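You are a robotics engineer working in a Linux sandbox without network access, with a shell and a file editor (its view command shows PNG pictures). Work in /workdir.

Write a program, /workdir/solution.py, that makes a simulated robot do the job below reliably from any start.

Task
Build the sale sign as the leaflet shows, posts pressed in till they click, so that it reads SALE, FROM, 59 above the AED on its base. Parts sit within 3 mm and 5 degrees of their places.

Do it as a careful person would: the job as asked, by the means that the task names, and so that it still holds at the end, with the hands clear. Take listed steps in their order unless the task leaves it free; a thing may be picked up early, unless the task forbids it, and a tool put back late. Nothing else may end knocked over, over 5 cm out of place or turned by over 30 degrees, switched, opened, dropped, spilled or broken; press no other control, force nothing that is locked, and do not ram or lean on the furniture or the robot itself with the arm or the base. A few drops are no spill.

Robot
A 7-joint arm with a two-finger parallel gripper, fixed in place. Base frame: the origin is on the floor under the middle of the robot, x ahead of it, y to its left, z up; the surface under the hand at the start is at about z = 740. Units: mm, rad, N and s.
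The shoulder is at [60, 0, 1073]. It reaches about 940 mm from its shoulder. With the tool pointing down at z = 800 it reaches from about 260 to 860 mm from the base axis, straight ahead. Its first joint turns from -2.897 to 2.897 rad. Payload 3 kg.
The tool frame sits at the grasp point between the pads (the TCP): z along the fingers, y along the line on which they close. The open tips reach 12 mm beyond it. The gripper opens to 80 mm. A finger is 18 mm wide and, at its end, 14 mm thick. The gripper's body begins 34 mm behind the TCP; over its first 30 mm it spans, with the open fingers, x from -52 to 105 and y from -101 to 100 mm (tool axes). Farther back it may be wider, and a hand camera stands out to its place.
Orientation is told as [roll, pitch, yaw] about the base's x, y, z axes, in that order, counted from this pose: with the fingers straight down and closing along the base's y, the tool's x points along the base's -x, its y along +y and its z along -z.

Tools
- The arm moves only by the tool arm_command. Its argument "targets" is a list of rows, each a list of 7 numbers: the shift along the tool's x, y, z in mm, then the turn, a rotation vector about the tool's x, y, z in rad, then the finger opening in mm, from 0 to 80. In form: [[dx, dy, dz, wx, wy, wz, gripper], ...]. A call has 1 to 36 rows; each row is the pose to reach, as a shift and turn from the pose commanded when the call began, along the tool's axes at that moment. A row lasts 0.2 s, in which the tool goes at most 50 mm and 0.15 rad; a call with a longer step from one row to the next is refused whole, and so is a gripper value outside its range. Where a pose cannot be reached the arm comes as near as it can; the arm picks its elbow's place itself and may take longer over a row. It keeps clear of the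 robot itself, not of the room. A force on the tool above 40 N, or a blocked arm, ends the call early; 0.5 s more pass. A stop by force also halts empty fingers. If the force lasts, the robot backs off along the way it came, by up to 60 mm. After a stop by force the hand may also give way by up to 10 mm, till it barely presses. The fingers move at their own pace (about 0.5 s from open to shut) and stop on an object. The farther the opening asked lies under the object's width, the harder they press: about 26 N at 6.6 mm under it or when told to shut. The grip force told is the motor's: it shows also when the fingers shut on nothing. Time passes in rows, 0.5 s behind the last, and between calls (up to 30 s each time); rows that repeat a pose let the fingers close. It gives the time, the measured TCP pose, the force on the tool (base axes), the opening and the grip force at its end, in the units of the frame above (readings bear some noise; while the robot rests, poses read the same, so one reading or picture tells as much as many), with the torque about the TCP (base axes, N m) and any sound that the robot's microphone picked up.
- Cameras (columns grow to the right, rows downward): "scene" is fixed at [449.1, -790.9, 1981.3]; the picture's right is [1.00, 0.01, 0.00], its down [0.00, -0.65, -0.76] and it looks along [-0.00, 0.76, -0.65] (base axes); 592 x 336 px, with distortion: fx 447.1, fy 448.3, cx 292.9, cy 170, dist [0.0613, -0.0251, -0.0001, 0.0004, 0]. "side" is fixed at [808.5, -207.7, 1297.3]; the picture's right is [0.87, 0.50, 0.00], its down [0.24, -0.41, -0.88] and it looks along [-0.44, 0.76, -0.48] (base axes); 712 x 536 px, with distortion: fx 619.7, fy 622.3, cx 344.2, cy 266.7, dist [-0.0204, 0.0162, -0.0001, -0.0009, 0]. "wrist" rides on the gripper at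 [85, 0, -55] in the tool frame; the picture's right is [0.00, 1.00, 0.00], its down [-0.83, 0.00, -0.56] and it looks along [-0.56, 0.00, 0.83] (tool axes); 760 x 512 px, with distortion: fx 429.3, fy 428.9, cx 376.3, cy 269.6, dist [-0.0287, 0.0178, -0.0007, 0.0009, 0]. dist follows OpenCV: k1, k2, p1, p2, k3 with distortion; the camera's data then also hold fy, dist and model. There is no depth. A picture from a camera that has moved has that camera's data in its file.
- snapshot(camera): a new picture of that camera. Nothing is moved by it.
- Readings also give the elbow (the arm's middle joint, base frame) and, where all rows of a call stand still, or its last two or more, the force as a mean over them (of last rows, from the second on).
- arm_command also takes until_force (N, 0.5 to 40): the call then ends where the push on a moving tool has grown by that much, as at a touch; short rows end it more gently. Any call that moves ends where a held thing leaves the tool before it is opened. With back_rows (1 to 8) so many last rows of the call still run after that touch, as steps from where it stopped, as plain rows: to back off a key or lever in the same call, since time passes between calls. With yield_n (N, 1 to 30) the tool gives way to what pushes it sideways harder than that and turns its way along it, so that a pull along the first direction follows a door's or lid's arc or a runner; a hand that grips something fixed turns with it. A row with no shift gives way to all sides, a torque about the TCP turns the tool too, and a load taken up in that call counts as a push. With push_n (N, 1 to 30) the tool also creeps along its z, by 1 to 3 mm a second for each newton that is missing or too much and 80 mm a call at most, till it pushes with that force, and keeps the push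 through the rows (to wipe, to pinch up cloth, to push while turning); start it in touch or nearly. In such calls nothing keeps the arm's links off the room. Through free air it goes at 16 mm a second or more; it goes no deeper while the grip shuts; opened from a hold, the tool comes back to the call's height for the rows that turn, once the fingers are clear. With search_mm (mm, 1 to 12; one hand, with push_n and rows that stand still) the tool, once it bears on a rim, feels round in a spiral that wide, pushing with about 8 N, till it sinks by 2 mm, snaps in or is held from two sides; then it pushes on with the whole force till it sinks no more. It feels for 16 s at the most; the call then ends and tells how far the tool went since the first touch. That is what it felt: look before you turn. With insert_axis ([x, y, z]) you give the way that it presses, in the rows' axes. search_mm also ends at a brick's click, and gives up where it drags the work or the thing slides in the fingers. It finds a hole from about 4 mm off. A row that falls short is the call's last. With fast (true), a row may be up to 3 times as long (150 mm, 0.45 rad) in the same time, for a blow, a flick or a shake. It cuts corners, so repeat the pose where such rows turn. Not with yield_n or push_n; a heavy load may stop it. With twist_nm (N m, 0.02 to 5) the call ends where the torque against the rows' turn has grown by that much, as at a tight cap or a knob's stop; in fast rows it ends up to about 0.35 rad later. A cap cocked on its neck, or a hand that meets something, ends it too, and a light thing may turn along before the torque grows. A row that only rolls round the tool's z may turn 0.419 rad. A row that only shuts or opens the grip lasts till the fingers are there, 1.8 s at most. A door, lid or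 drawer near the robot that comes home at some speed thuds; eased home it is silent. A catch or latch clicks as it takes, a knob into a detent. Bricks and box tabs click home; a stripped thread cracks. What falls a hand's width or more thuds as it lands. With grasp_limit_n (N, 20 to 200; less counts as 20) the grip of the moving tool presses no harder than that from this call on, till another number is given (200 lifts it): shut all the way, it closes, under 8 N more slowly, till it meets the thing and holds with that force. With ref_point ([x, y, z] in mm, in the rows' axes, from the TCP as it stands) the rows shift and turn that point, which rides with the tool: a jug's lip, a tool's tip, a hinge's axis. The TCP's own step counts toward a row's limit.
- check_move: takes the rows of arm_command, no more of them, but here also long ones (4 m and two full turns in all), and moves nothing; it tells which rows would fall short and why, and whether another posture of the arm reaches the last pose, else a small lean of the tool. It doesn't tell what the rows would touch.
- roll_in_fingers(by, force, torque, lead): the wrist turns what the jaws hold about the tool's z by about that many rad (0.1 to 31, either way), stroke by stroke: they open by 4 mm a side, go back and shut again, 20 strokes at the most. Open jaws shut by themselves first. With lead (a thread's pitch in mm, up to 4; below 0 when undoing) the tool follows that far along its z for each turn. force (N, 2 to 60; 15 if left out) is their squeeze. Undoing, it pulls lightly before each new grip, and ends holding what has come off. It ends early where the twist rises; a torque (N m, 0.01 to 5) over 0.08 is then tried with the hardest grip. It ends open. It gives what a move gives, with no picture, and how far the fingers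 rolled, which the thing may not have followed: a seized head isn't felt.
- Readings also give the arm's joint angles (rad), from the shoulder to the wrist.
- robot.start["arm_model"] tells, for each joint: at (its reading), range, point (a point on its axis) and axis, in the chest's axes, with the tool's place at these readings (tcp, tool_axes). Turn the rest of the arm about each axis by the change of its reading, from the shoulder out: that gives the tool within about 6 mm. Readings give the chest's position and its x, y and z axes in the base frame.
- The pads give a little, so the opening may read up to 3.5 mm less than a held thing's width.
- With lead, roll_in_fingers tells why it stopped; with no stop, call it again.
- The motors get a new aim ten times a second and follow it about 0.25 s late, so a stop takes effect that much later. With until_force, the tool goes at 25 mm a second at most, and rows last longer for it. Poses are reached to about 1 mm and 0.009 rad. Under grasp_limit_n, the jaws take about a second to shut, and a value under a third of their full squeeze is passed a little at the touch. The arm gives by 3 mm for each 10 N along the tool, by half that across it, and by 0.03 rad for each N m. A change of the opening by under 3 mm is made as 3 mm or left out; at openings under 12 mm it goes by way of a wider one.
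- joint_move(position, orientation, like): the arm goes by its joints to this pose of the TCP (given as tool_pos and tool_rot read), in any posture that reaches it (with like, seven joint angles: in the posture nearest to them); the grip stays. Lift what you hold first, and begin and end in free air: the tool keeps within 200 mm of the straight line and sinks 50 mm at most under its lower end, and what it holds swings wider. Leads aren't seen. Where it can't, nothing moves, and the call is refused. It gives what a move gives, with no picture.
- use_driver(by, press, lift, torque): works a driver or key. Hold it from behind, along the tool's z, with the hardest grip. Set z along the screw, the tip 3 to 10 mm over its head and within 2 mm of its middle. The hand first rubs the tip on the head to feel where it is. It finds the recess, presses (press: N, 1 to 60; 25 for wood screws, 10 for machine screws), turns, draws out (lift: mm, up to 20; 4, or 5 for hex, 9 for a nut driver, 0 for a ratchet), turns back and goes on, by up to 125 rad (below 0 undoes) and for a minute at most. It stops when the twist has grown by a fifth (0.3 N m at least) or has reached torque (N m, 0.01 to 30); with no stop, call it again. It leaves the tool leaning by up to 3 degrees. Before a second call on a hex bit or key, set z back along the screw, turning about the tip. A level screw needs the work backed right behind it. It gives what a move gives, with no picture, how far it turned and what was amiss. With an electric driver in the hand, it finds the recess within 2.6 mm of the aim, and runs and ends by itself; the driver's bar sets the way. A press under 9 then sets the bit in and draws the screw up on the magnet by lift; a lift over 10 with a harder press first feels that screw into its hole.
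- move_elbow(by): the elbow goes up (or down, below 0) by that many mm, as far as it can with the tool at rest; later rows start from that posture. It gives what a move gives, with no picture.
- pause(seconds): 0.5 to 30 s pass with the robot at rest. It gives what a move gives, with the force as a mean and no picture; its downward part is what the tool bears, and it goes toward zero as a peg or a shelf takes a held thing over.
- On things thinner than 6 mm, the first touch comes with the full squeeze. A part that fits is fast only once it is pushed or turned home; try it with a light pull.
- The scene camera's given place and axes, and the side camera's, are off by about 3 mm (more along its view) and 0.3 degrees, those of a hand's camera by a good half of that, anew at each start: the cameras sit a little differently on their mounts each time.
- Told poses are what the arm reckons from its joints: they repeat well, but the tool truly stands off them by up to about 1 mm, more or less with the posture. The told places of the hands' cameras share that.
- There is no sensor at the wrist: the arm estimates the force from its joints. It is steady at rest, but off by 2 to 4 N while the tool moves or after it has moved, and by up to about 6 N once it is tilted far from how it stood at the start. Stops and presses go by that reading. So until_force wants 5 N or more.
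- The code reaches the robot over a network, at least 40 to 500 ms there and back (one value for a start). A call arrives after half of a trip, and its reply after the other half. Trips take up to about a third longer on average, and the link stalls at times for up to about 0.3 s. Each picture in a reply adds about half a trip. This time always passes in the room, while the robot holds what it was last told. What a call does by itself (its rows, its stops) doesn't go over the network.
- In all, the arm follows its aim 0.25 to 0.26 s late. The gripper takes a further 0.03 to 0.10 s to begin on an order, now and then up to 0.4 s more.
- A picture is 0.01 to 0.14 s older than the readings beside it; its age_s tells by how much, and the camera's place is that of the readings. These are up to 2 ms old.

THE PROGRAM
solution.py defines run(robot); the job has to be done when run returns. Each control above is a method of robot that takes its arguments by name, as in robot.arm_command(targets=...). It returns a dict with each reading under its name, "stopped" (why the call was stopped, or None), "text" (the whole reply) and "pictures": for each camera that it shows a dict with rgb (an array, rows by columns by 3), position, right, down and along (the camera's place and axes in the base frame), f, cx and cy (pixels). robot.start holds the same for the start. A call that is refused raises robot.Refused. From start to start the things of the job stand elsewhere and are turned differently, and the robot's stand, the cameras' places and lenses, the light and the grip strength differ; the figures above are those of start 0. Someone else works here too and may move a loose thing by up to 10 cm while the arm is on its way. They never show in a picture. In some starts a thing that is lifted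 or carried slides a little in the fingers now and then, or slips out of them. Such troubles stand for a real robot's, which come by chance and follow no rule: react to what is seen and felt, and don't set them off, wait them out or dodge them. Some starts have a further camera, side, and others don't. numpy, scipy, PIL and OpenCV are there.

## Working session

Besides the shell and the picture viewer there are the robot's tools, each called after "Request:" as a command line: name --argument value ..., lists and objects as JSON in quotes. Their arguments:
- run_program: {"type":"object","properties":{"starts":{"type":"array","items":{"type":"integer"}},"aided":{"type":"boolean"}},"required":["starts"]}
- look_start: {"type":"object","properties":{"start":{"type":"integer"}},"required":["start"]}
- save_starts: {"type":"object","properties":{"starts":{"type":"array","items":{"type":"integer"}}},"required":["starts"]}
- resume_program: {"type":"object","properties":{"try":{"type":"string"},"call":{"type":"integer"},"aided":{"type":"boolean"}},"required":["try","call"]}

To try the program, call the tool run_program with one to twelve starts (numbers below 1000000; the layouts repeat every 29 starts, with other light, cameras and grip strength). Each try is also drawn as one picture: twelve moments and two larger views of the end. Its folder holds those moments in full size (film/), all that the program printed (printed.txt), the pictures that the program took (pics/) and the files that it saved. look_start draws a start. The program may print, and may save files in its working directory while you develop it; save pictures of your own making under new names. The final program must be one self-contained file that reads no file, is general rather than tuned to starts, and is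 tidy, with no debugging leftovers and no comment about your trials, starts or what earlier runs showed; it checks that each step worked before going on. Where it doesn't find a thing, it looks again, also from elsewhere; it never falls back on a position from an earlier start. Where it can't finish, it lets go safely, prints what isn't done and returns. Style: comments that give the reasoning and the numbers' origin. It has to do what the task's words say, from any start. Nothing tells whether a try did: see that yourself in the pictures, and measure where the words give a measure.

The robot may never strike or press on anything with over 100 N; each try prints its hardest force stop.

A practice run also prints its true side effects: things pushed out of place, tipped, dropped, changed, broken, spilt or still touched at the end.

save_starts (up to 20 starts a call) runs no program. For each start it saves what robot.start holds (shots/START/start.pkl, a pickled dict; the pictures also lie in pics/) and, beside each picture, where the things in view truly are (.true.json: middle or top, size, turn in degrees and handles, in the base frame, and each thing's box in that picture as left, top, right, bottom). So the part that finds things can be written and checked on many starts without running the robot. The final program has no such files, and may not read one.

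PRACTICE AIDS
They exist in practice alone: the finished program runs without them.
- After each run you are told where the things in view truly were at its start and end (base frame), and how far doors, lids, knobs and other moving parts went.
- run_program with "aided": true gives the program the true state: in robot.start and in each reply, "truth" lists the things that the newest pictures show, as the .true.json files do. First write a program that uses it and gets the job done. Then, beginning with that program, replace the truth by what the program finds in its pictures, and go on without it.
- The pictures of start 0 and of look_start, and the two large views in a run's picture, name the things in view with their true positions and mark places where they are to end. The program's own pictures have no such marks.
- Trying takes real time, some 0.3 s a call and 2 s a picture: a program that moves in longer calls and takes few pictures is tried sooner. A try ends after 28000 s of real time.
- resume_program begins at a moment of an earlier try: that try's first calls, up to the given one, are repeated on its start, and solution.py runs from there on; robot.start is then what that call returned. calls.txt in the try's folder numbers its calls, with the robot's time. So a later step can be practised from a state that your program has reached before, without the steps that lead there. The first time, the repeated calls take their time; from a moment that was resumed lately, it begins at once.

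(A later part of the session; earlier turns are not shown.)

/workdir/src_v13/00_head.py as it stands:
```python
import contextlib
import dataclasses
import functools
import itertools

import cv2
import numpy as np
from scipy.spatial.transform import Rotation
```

View /workdir/v/sheet.png

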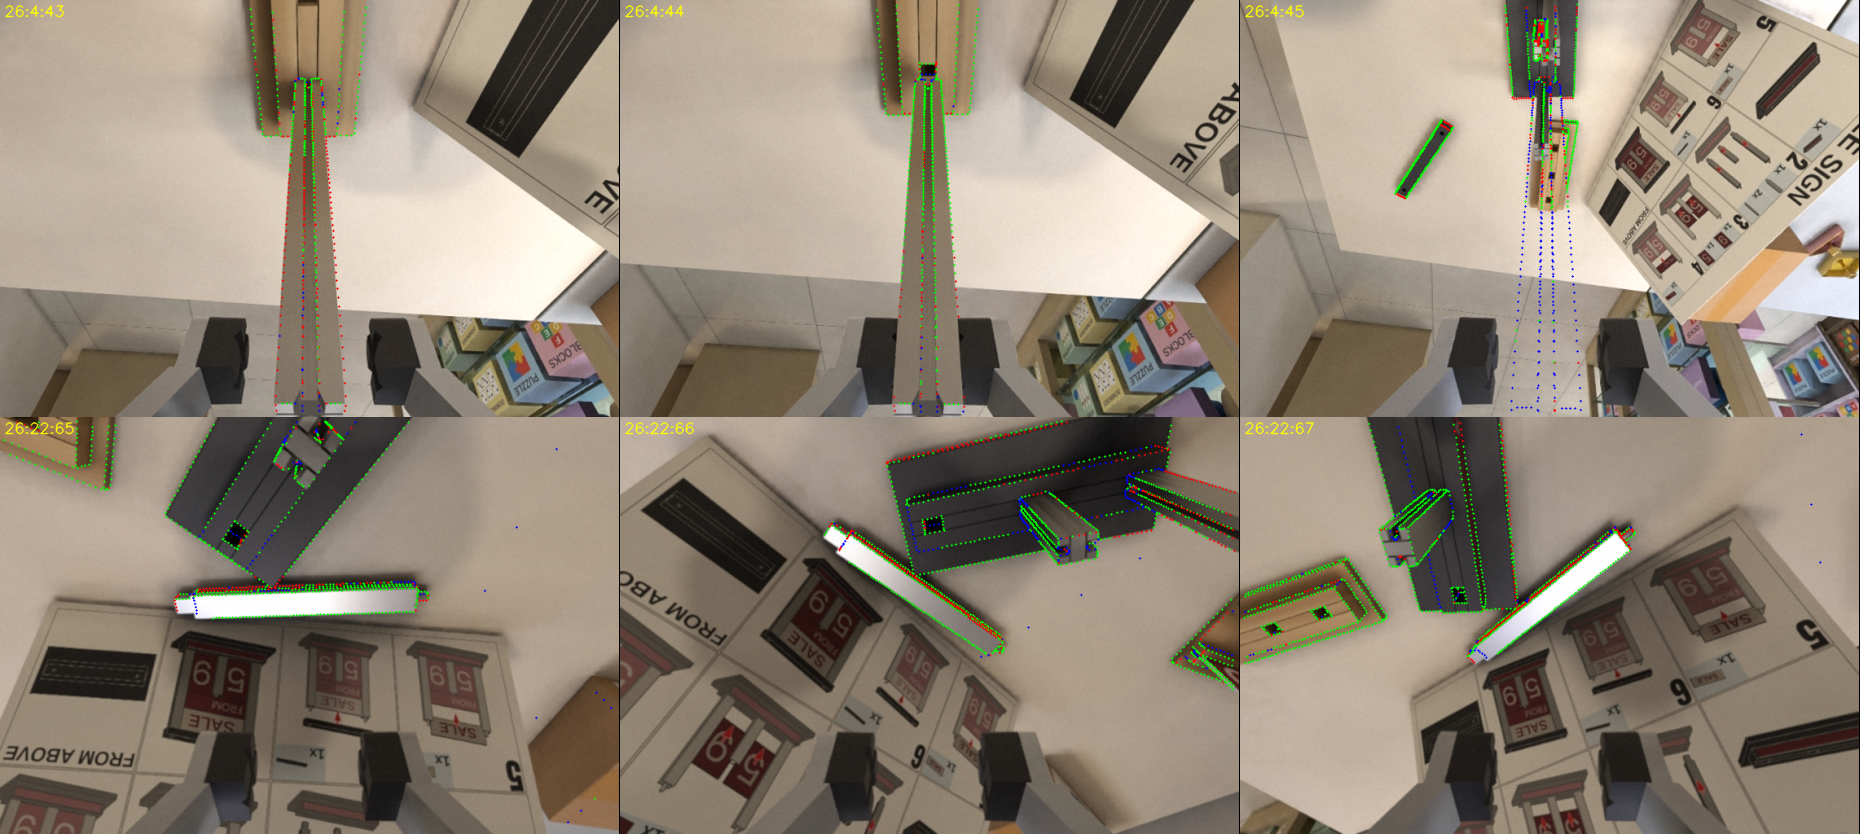

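```bash
cd /workdir; ls; wc -l src/*.py; cat build.sh; cat src/00_head.py; cat src/80_job.py
```

```text
__pycache__
build.sh
cases
chk.py
chk2.py
dev
lib0.py
pics
runs
shots
solution.py
src
src_v13
start0
v
    10 src/00_head.py
    67 src/10_geom.py
   143 src/20_parts.py
   346 src/30_vision.py
   188 src/35_lost.py
   221 src/40_scene.py
   200 src/50_plan.py
   380 src/60_steps.py
    77 src/70_arm.py
   618 src/80_job.py
  2250 total
#!/bin/bash
cd /workdir
if [ "$1" = final ]; then cat src/*.py | grep -v '#DBG' > solution.py; else cat src/*.py dev/dbg.py $1 > solution.py; fi
python -m py_compile solution.py && wc -l solution.py
import contextlib
import dataclasses
import functools
import itertools
import warnings

import cv2
import numpy as np
from scipy.spatial.transform import Rotation

# ----------------------------------------------------------------------------
# The job
# ----------------------------------------------------------------------------

def nudges(reach, across_only):
    """Offsets at which to feel for an opening, the nearest first. It takes a part from 1 mm off, so 1.5 mm apart do."""
    steps = np.arange(-4, 5)
    points = grid([0] if across_only else steps, steps) @ ([[1.5, 0], [0, 1.5]] if across_only else [[1.5, 0], [0.75, 1.3]])
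    points = points[norm(points, axis=1) < reach]
    return points[np.lexsort((np.arctan2(*points.T), norm(points, axis=1).round(1)))]


class Job:
    def __init__(self, robot):
        self.arm, self.scene = Arm(robot), Scene()
        self.kinematics = Kinematics(robot.start)
        self.planner = Planner(self.kinematics, self.scene)
        self.mount = np.eye(4)
        self.load = None        # the part in the hand
        self.gripped = None     # its pose there, as it was taken
        self.sides = []         # where the camera saw the middle between the pads, along the tool's y
        self.targets = []       # (step, place): where it is to go, and failing that, where else
        self.homes = {}         # where things stood before they were slid
        self.bumps = 0
        self.steps, self.done = [], []

    # ---- getting about

    def look(self):
        view = View(self.arm.picture(), self.arm.opening, self.mount)
        keep(self, view)  #DBG
        return view

    def unload(self, on, local):
        """The load is out of the hand: in a known place, or else lost."""
        part, self.load = self.load, None
        for thing in self.scene.things():
            thing.vouched = False
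        part.held, part.lost = False, on is None
        part.on, part.local = on, local

    def went(self, arrived):
        """Checks a move, and that the load is still there."""
        arm, part, why = self.arm, self.load, self.arm.stopped
        if part and "left the tool" in (why or ""):
            arm.rest(1.5)       # till the fingers have shut
        if part and arm.opening < 1.2:
            fallen = arm.T @ part.T         # till it is found, it is taken to have come straight down
            self.unload(None, raised(fallen, TABLE - carry(fallen, part.shape.skin)[:, 2].min()))
            raise Trouble(f"the {part.name} slipped out of the fingers")
        if not arrived:
            # Something is not as it was thought to be: all that is near the hand is looked at anew.
            self.bumps += 1
            if self.bumps > 5:
                raise GiveUp("the arm keeps meeting something")
            for thing in self.scene.fixtures():
                thing.lost |= thing is not part and not thing.on and norm(thing.T[:2, 3] - arm.T[:2, 3]) < 250
            raise Trouble(f"a move ended early ({why})")

    def travel(self, goal, posture):
        arm, forward = self.arm, self.kinematics.forward
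        load = carry(self.load.T, self.load.shape.skin) if self.load else None
        way = self.kinematics.route(arm.q, posture, max(arm.grip, arm.opening), self.scene.things(but=[self.load]), load)
        if way is None:
            self.planner.spurned.append(goal)
            raise Trouble("there is no free way")
        log("way", len(way), [round(forward(q)[0][2, 3]) for q in way], posture)  #DBG
        rise, sink = (forward(way[i])[0][:3, 3] - forward(q)[0][:3, 3] for i, q in ((0, arm.q), (-1, posture)))
        if norm(rise) > 10:
            self.went(arm.move(at(*rise) @ arm.aim))
        mishap(self, "carry", way)  #DBG
        for start, end in zip(way, way[1:]):
            # In short pieces a joint move keeps to the way that was checked. An upright hand may spin freely.
            lean = norm(forward(np.array([start, end]))[:, :2, 2], axis=1).max()
            pieces = int((abs(end - start) * np.r_[np.ones(6), 1.5 * lean]).max() / 0.9) + 1
            for q in np.linspace(start, end, pieces + 1)[1:]:
                _STATE["leg"] = (arm.q, q)  #DBG
                try:
                    self.went(arm.jump(at(*sink) @ goal if np.allclose(q, way[-1]) else forward(q)[0], q))
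                except arm.robot.Refused as refusal:
                    self.kinematics.refused.append(posture)
                    raise Trouble(f"a move was refused ({refusal})") from refusal
        if norm(sink) > 10:
            self.went(arm.move(goal, 15, until_force=15))
        else:
            arm.rest()
            self.went(True)

    def view_of(self, point, bearings, slants, distances):
        """A picture of a point from the first of these bearings that can be had, or None."""
        spot = self.planner.viewpoint(np.array(point), bearings, slants, distances, max(self.arm.grip, self.arm.opening), self.load)
        if spot is None:
            return None
        self.travel(*spot)
        return self.look()

    def bearing(self, point):
        return np.arctan2(*(point[:2] - self.kinematics.shoulder[:2])[::-1])

    def views_round(self, point, distances, turns=(0, 1.3, -1.3)):
        """Pictures of a point from several sides."""
        views = [self.view_of(point, self.bearing(point) + turn + np.array([0, -0.3, 0.3, -0.6]) * (np.sign(turn) or 1),
                              (0.45, 0.3, 0.6), distances) for turn in turns]
        return [view for view in views if view]

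    def sweeps(self):
        """Overviews of all that is in reach; if asked for more, from farther out and round.

        They are taken from high above, which is clear of all things on the table, found or not.
        """
        for bearings, radius, height in (((1.35, 0.95, 0.55, 0.15, -0.25), 440, 550), ((-0.7, -0.1, 0.35, 0.75, 1.15, 1.6), 560, 480)):
            views, things = [], self.scene.things(but=[self.load])
            for bearing in bearings:
                T = at(*self.kinematics.shoulder[:2], yaw=bearing) @ hand_pose(radius, 0, TABLE + height, pitch=-0.05)
                found = hand_room([T], 80, things)[0] > 20 and self.kinematics.follow([T], things)
                if found:
                    self.travel(T, found[1][0])
                    views.append(self.look())
            yield views

    # ---- finding things

    def survey(self):
        scene, views = self.scene, [self.look()]
        if self.arm.T[2, 3] < TABLE + 450:
            self.went(self.arm.move(raised(self.arm.aim, 100)))
        for more in self.sweeps():
            views += more
            scene.leaflet = find_leaflet(views)
            missing = [t for t in (scene.base, scene.rack, scene.holder, scene.bar) if t.local is None and not scene.locate(views, t)]
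            scene.room.local = find_table(views, self.kinematics.shoulder, scene.fixtures())
            if scene.leaflet and not missing:
                break
        if missing:
            raise Trouble("cannot find the " + ", ".join(thing.name for thing in missing))
        views += self.calibrate()
        for view in views:
            view.mount = self.mount
        for thing in (scene.rack, scene.holder, scene.bar):
            scene.refine(views, thing, 8, 1.5)
        compare(self)  #DBG
        return True

    def calibrate(self):
        """Views of the base from all round show how the camera truly sits on the hand, and which side is the front."""
        scene, base = self.scene, self.scene.base
        middle, views = carry(base.T, [0, 0, 20]), []
        sides = yaw_of(base.T) + np.pi / 2 * np.arange(4)
        for side in sorted(sides, key=lambda b: wrap(b - self.bearing(middle) - 0.785)):
            views.append(self.view_of(middle, side + np.array([0, 0.3, -0.3, 0.6, -0.6]), (0.5, 0.35, 0.2), (290, 330, 250, 380)))
        views = [view for view in views if view]
        if len(views) < 2:
            raise Trouble("cannot get views of the base")
        scene.refine(views, base, 8, 2)
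        share, _ = fit_edges(views, [base], ON_TABLE, scene.things(), (8, 6, 4, 3, 2, 2), (2, 2, 2, 0.004, 0.004, 0.004))
        log("mount", len(views), share, untwist(views[0].mount) * (1, 1, 1, 1e3, 1e3, 1e3))  #DBG
        if share < 0.45 or not scene.face_base(views):
            base.lost = True
            raise Trouble("cannot make out the base")
        self.mount = views[0].mount
        return views

    def read_cards(self):
        rack = self.scene.rack
        for turn in (0, 0.4, -0.4):
            bearings = yaw_of(rack.T) + np.pi / 2 + turn + np.array([0, 0.25, -0.25, 0.5, -0.5])
            view = self.view_of(carry(rack.T, [0, 40, 50]), bearings, (0.85, 0.7), (330, 400, 470))
            if view:
                self.check(view, rack)
                if self.scene.read_numbers([view]):
                    return True
        raise Trouble("cannot read the cards")

    def check(self, view, thing):
        """Measures a thing anew. If it is not about where it was, it will have to be looked for."""
        before, scene = thing.T, self.scene
        share = scene.refine([view], thing, 4, 1) if thing in (scene.base, scene.holder, scene.rack) else scene.refine_part([view], thing)
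        log("check", thing.name, share, untwist(inv(before) @ thing.T) * (1, 1, 1, 1e3, 1e3, 1e3))  #DBG
        if share < (0.5 if thing.on or thing in (scene.holder, scene.rack) else 0.38):       # black or bare metal shows fewer edges
            thing.T, thing.lost = before, not thing.vouched
            if thing.lost:
                raise Trouble(f"the {thing.name} is not where it was")

    def find_again(self, thing):
        """Looks for a thing that stands on the table near where it was, from one side after the other."""
        last, middle, views = thing.T, thing.T[:3, 3], []
        for turn in (0, 0.7, -0.7):
            views += self.views_round(middle, (480, 420, 540), [turn])
            if views and self.scene.locate(views, thing, lambda x, y: np.hypot(x - middle[0], y - middle[1]) < 160):
                log("found again", thing.name, thing.T[:3, 3] - middle)  #DBG
                break
        else:
            if not any(self.scene.locate(views, thing) for views in self.sweeps()):
                raise Trouble(f"cannot find the {thing.name}")
        thing.lost, thing.vouched = False, thing.off(last) < 3

    def search(self, step):
        """Looks for a part that has fallen or moved: round where it was, else all over the table; then from close by."""
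        scene, part, arm = self.scene, step.part, self.arm
        last, spot = part.T, carry(part.T, part.shape.middle)
        log("search", part.name, spot)  #DBG
        if not arm.grip:
            arm.jaws(30)
        for place in step.places if part.shape not in POSTS else ():      # over its place, it may have fallen right in
            if norm(carry(scene.base.T @ place, part.shape.middle)[:2] - spot[:2]) < 10 and self.verify(step, place):
                return
        guesses = [last] + [other.carrier.T @ place for other, place in self.targets[:3] if other.part is part and other.carrier is not TABLE_TOP]

        def found(views):
            if len(views) < 2:
                return False
            scene.review(views, but=part)
            part.on, part.local = None, None
            share = find_fallen(views, part, scene.things(), guesses)
            log("found", len(views), share, part.local is not None and carry(part.T, (part.shape.low + part.shape.high) / 2), true_of(part))  #DBG
            if share < 0.4:
                part.local = last
            return share >= 0.4

        wide = [self.views_round(np.r_[spot[:2], TABLE + 20], (430, 380, 480))]
        for views in itertools.chain(wide, self.sweeps()):
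            if found(views):
                guesses = [part.T]
                close = self.views_round(carry(part.T, part.shape.middle), (270, 310, 360, 420))
                if found(close if len(close) > 1 else close + views):
                    break
        else:
            raise GiveUp(f"cannot find the {part.name}")
        part.lost, self.planner.spurned = False, []
        if part is scene.bar:       # its holes go right through, so either side may be up
            part.T = max(part.T @ half_turns(BAR), key=lambda T: T[2, 2])
        scene.lay_flat(close, part)
        if part.shape in CARDS:
            scene.orient(close + views, part)
            if not part.read and abs(part.T[2, 1]) < 0.5:       # it stands, so its front can be looked at
                behind = np.arctan2(*part.T[1::-1, 1]) + np.array([0, 0.4, -0.4, 0.8, -0.8])
                view = self.view_of(carry(part.T, part.shape.middle), behind, (0.7, 0.55), (300, 380))
                scene.orient(close + [view] * bool(view), part)
        part.vouched = any(part.off(last @ turn) < 4 for turn in half_turns(part.shape))
        if part.read:
            scene.seat(part)
        for place in step.places if part.read and part.shape not in POSTS else ():
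            if part.off(scene.base.T @ place) < 3:
                self.accept(part, place)
        log("lies", part.on and part.on.name, part.read, part.T[2, :3], carry(part.T, part.shape.middle))  #DBG

    # ---- sliding things within reach

    def slide(self, thing, plan):
        descent, opening, goal = plan
        arm, handle = self.arm, inv(thing.T) @ descent.end
        self.homes.setdefault(thing, thing.T)
        log("slide", thing.name, carry(goal, thing.shape.middle) - carry(thing.T, thing.shape.middle), opening, descent.end[:3, 2])  #DBG
        arm.jaws(opening)
        self.travel(descent.top, descent.posture)
        if opening:
            self.check(self.look(), thing)
        self.went(arm.move(thing.T @ handle, 8, until_force=10))
        if opening:
            arm.shut(gently=False)
            arm.move(goal @ inv(thing.T) @ arm.aim, 6)
        else:
            arm.lower(12, 6)
            arm.wipe(goal @ inv(thing.T) @ arm.aim, 8)
        log("slid", arm.T[:3, 3], arm.force, arm.opening)  #DBG
        thing.T, thing.lost = goal, True
        arm.jaws(opening)
        self.went(arm.move(raised(arm.aim, 30)))

    def make_room(self, thing, good, neighbours=()):
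        """Slides a thing till good() holds; if it is hemmed in, one of the neighbours gives way first."""
        planner = self.planner
        plan = planner.shift(thing, good)
        if plan:
< truncated lines 316-355 >
...er for the step's part. If it is out of reach, it is slid nearer instead."""
        scene, planner, part = self.scene, self.planner, step.part
        step = planner.vacant(step)

        def leaves_room(place):
            with scene.supposing():
                part.on, part.local = scene.base, place
                return planner.possible(later[:2])

        if part is scene.posts[0]:      # the other posts must still be able to go in beside it
            step.places = list(filter(leaves_room, step.places)) or step.places
        as_it_came = part.on or (part is scene.bar and part.T[2, 2] > 0.999)
        transfer = planner.transfer(step) if as_it_came else planner.detour(step)
        if transfer and transfer.dead_end and part is not scene.bar:
            # If the part would only stand there as it stands here, its store is fetched nearer instead.
            alike = (abs((transfer.step.carrier.T @ transfer.place - part.T)[2]) < (0.15, 0.15, 0.15, 4)).all()
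            fetch = alike and planner.fetch_store(step, transfer)
            if fetch:
                part.lost = transfer.step.carrier is not TABLE_TOP
                return self.slide(*fetch)
        if transfer:
            return transfer
        carrier = part.on or part
        neighbours = [t for t in scene.fixtures() if t not in (carrier, scene.base)]
        if as_it_came:
            steps = [step] + [s for s in later if s.part.on is carrier]
            return self.make_room(carrier, lambda: planner.all_roomy(steps), neighbours)
        return self.make_room(part, lambda: planner.graspable(part), neighbours)

    def take(self, transfer):
        arm, scene, step, grip = self.arm, self.scene, transfer.step, transfer.grip
        part, span, opening = step.part, step.span(grip), step.opening(grip)
        edgewise = part.shape in CARDS and span > 10        # the cards are stiff plates, 3 mm thick
        log("plan", step.carrier.name, transfer.cost, grip[:3, 3], grip[:3, 2], transfer.place[:3, 3], (step.carrier.T @ transfer.place @ grip)[:3, 2])  #DBG
        arm.jaws(opening)
        if step.carrier is not scene.base or not part.on and part is not scene.bar:
            if step.carrier is not TABLE_TOP:       # a leaning hand will not see where the part goes in
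                for view in self.views_round(carry(step.carrier.T @ transfer.place, [0, 0, 0]), (300, 360, 420), [0]):
                    self.check(view, step.carrier)
        try:
            self.travel(transfer.descent.top, transfer.descent.posture)
            view = self.look()
            for thing in filter(None, (part.on, part)):
                self.check(view, thing)
            goal = raised(part.T @ grip, 3 * edgewise)
            above = raised(goal, arm.aim[2, 3] - goal[2, 3])
            if norm(untwist(inv(arm.aim) @ above) * (1, 1, 1, 50, 50, 50)) > 2.5:
                self.went(arm.move(above, 8, until_force=10))
            if not arm.move(goal, 8, until_force=10):
                part.lost = True
                arm.move(above, 8)
                raise Trouble(f"the hand met something at the {part.name}")
        except Trouble:
            self.planner.spurned += [transfer.descent.end] * (not part.on and part is not scene.bar)
            raise
        if edgewise and arm.lower(6, 5, 1):        # the tips feel for the table, and stay just off it
            arm.move(raised(arm.aim, 0.8))
        view = self.look()
        if part.on:
            scene.refine_part([view], part)
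        arm.shut(gently=edgewise)
        if arm.stopped:     # the tips have scraped on something
            arm.move(raised(arm.aim, 0.7))
            arm.shut(gently=edgewise)
        width = arm.opening
        if not 0.85 * span - 1 < width < span + 1.5:
            log("opening", arm.opening)  #DBG
            arm.jaws(opening)
            part.lost = True
            raise Trouble(f"the fingers missed the {part.name}")

        aside = table_step(part, [])
        home = Step(part, part.on, [], [], TENON if part.on is scene.holder else RAIL_TOP - RACK_FLOOR) if part.on else aside
        origin = inv(home.carrier.T) @ part.T
        self.targets = [(step, transfer.place)] * 2 + [(home, origin)] + [(aside, place) for place in self.planner.table_places(part)]
        # Shutting sets the part square between the pads.
        seen = untwist(inv(view.hand) @ part.T @ grip)
        log("grasp off", seen * (1, 1, 1, 1e3, 1e3, 1e3), arm.opening)  #DBG
        self.gripped = twist(seen * (1, 0, 1, 0, 1, 0)) @ inv(grip)
        self.load, part.on, part.held, part.local = part, None, True, self.gripped
        mishap(self, "lift")  #DBG
        free = not arm.lower(-35, 15, 5)
        self.went(True)
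        if not free or (step.carrier is not TABLE_TOP and (abs(arm.opening - width) > 2 or self.slipped(self.look()))):
            print(f"The {part.name} has shifted in the fingers, so it is set down and taken anew.")
            log("SLIPPED")  #DBG
            del self.targets[:2]
            if self.enter(home, origin, 0):
                self.went(arm.move(raised(arm.aim, 30)))

    def slipped(self, view):
        """Measures the load in the hand, and tells whether it has moved there."""
        part = self.load
        part.T = at(y=np.median(self.sides or [0])) @ self.gripped
        share = self.scene.refine_held(view, part)
        if part.shape in POSTS and share > 0.6:
            self.sides.append(carry(part.T @ inv(self.gripped), [0, 0, 30])[1])
        log("load", share, untwist(part.T @ inv(self.gripped)) * (1, 1, 1, 1e3, 1e3, 1e3), part.off(self.gripped))  #DBG
        moved = norm((part.corners() - part.corners(self.gripped))[:, ::2], axis=1).max() > 5
        if moved:
            self.gripped = twist(untwist(part.T @ inv(self.gripped)) * (1, 0, 1, 0, 1, 0)) @ self.gripped
        return moved

    def put(self, step, place):
        """Takes the load to a place and puts it in. Tells whether that could be done."""
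        arm, part, carrier = self.arm, step.part, step.carrier
        for _ in range(3):
            insertion = self.planner.insertion(step, place, inv(self.gripped), lenient=True)
            if insertion is None:
                return False
            self.travel(insertion.top, insertion.posture)
            view = self.look()
            if not self.slipped(view):
                break
        # If the camera looks down, it sees the part and its place together, and their errors cancel.
        sighted = carrier is not TABLE_TOP and min(arm.T[2, 2], view.told[2, 2]) < -0.85
        if not sighted:
            part.T = self.gripped
        for height in (7, 4, 2, 2) if sighted else (4,):
            if sighted:
                self.check(view, carrier)
            goal = raised(carrier.T @ place, step.entry + height)
            off = untwist(inv(goal) @ view.hand @ part.T)
            log("off", off * (1, 1, 1, 1e3, 1e3, 1e3))  #DBG
            if sighted and height < 7 and norm(off[:2]) < 0.7:
                break
            touched = not arm.move(arm.aim @ inv(view.hand) @ goal @ inv(part.T), 3, until_force=8)
            self.went(True)
            if touched:
                break
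            view = self.look()
        entered = self.enter(step, place, insertion.end[2, 3] - (insertion.top[2, 3] - step.entry - 15))
        self.went(arm.move(raised(arm.aim, max(insertion.top[2, 3] - arm.aim[2, 3], 10))))
        return entered

    def enter(self, step, place, slide):
        """Lowers the load from above its entry till `slide` short of its place, feeling about
        where it does not go in at once, and lets go. Tells whether it went in."""
        arm, part, scene = self.arm, step.part, self.scene
        home, post = step.carrier.T @ place, part.shape in POSTS

        def height():
            return part.corners(arm.T @ part.T)[:, 2].min() - part.corners(home)[:, 2].min()

        hover, arm.clicks = arm.aim, 0
        for number, nudge in enumerate(nudges(5 if post or step.carrier is scene.rack else 3.1, step.carrier is scene.rack)):
            if number:
                arm.move(at(*step.carrier.T[:2, :2] @ nudge) @ hover, 3, until_force=12)
            touched = False
            if step.carrier is scene.base and not post:
                # Where a card or the bar catches on a post, it swings in the fingers with hardly any force.
                touched = arm.lower(height() - step.entry + 9, 8, 3)
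                self.went(True)
                if self.slipped(self.look()):
                    return False
            touched = touched or arm.lower(height() - slide + (4 if slide < 1 else 0), 8, 3)
            self.went(True)
            log("down", nudge, touched, height(), slide)  #DBG
            if step.carrier is TABLE_TOP:
                break
            if post and 3 < height() < step.entry - 3.5:      # it has found the mouth, but rubs
                arm.lower(height(), 14, 1.5)
                self.went(True)
            if height() < slide + (4 if step.carrier is scene.base else 0.6 * step.entry):
                break
            hover = raised(hover, max(arm.T[2, 3] + 3 - hover[2, 3], 0))
            self.went(not arm.lower(arm.aim[2, 3] - hover[2, 3], 30, 5))
        else:
            return False
        if post and step.carrier is scene.base:
            if not self.press():
                return False
            self.done.append(part)
        arm.jaws(step.opening(inv(self.gripped)))
        # In the sign, or back where it came from, it is as expected; elsewhere it has to be looked at.
        if step.carrier is scene.base or (step.carrier is not TABLE_TOP and not step.grips):
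            self.unload(step.carrier, place)
        else:
            self.unload(None, home)
        return True

    def press(self):
        """Presses a post till it clicks; that takes 12 to 18 N. If no click is heard, a light pull tells."""
        arm = self.arm
        for force in (20, 28, 35):
            arm.lower(16, force, 1.5)
            self.went(True)
            log("press", force, arm.clicks)  #DBG
            if arm.clicks:
                return True
        arm.move(raised(arm.aim, 2))
        fast = arm.lower(-8, 8, 1)
        if not fast:
            arm.lower(-TENON, 15)
        return fast

    def sign_view(self):
        """A picture of the sign's front."""
        base = self.scene.base
        front = yaw_of(base.T) + np.pi / 2 + np.array([0, 0.35, -0.35, 0.7, -0.7])
        view = self.view_of(carry(base.T, [0, 0, 120]), front, (0.9, 0.75, 0.6, 0.45), (370, 430, 320))
        view = view or self.view_of(carry(base.T, [0, 0, 120]), front + np.pi, (0.9, 0.75, 0.6, 0.45), (370, 430, 320))
        if view is None:
            raise Trouble("cannot get a view of the sign")
        self.check(view, base)
        return view

    def verify(self, step, place):
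        """Looks whether a card or the bar sits in its place."""
        part, view = step.part, self.sign_view()
        with self.scene.supposing():
            part.on, part.local = self.scene.base, place
            seated = self.scene.seated(view, part)
        if seated:
            self.accept(part, place)
        return seated

    def accept(self, part, place):
        part.on, part.local, part.lost = self.scene.base, place, False
        self.done.append(part)

    def advance(self, step, later):
        """Does the next thing that the step's part needs. Tells whether it is in its place."""
        part = step.part
        if part.held:
            if not self.targets:
                raise GiveUp(f"the {part.name} cannot be put down")
            if not self.put(*self.targets[0]):
                del self.targets[0]
        elif part.lost:
            self.search(step)
        elif part.on is self.scene.base:
            part.lost = not self.verify(step, part.local)
        else:
            transfer = self.plan(step, later)
            if transfer:
                self.take(transfer)
        return part in self.done

    def persist(self, action, tries, part=None):
        """Repeats an action till it tells that it is done. Things that have moved are found again first."""
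        reason = "it took too many tries"
        for _ in range(tries):
            try:
                for thing in self.scene.fixtures():
                    if thing.lost and thing is not part:
                        self.find_again(thing)
                if action():
                    return
            except Trouble as trouble:
                if reason != str(trouble):
                    print(f"Trying again: {trouble}.")
                reason = str(trouble)
                log("TROUBLE", trouble)  #DBG
        raise GiveUp(reason)

    def inspect(self):
        """A last look at the whole sign, which also leaves the hand clear of it."""
        view = self.sign_view()
        self.done = [part for part in self.done if self.scene.seated(view, part)]
        return True

    def build(self):
        scene, base = self.scene, self.scene.base
        self.persist(self.survey, 3)
        self.persist(self.read_cards, 3)
        five, nine = (next(card for card in scene.numbers if card.name == name) for name in "59")
        outer = (-POST_X, POST_X)
        # In the leaflet's order. Each card comes to stand on the one below it.
        self.steps = [post_step(scene.posts[0], base, outer), post_step(scene.posts[1], base, [0]), post_step(scene.posts[2], base, outer),
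                      card_step(five, base, -POST_X / 2, 0), card_step(nine, base, POST_X / 2, 0),
                      card_step(scene.strips[0], base, 0, 100), card_step(scene.strips[1], base, 0, 140), bar_step(scene.bar, base)]
        self.persist(self.arrange, 8)
        for i, step in enumerate(self.steps):
            log("==", step.part.name)  #DBG
            if step.part.name == _PLAN.get("until"): return  #DBG
            self.persist(functools.partial(self.advance, step, self.steps[i + 1:]), 40, step.part)
        self.persist(self.tidy, 6)
        self.persist(self.inspect, 3)

    def withdraw(self):
        """Ends safely: what is still held is set down, and the hand goes up."""
        for target in [target for target in self.targets if target[0].carrier is not self.scene.base][:5]:
            with contextlib.suppress(Trouble, GiveUp):
                if self.load:
                    self.put(*target)
        if self.load:
            self.arm.lower(300, 8, 5)
        self.arm.jaws(40)
        self.arm.lower(-120, 15, 5)


def run(robot):
    job = Job(robot)
    try:
        job.build()
    except (GiveUp, robot.Refused) as reason:
        print(f"Cannot go on: {reason}.")
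        log("GIVEUP", reason)  #DBG
        job.look()  #DBG
        job.withdraw()
    finally:  #DBG
        finish()  #DBG
    missing = [step.part.name for step in job.steps if step.part not in job.done] if job.steps else ["all parts"]
    print("Not in place: " + ", ".join(missing) + "." if missing else "The sign is built.")
```

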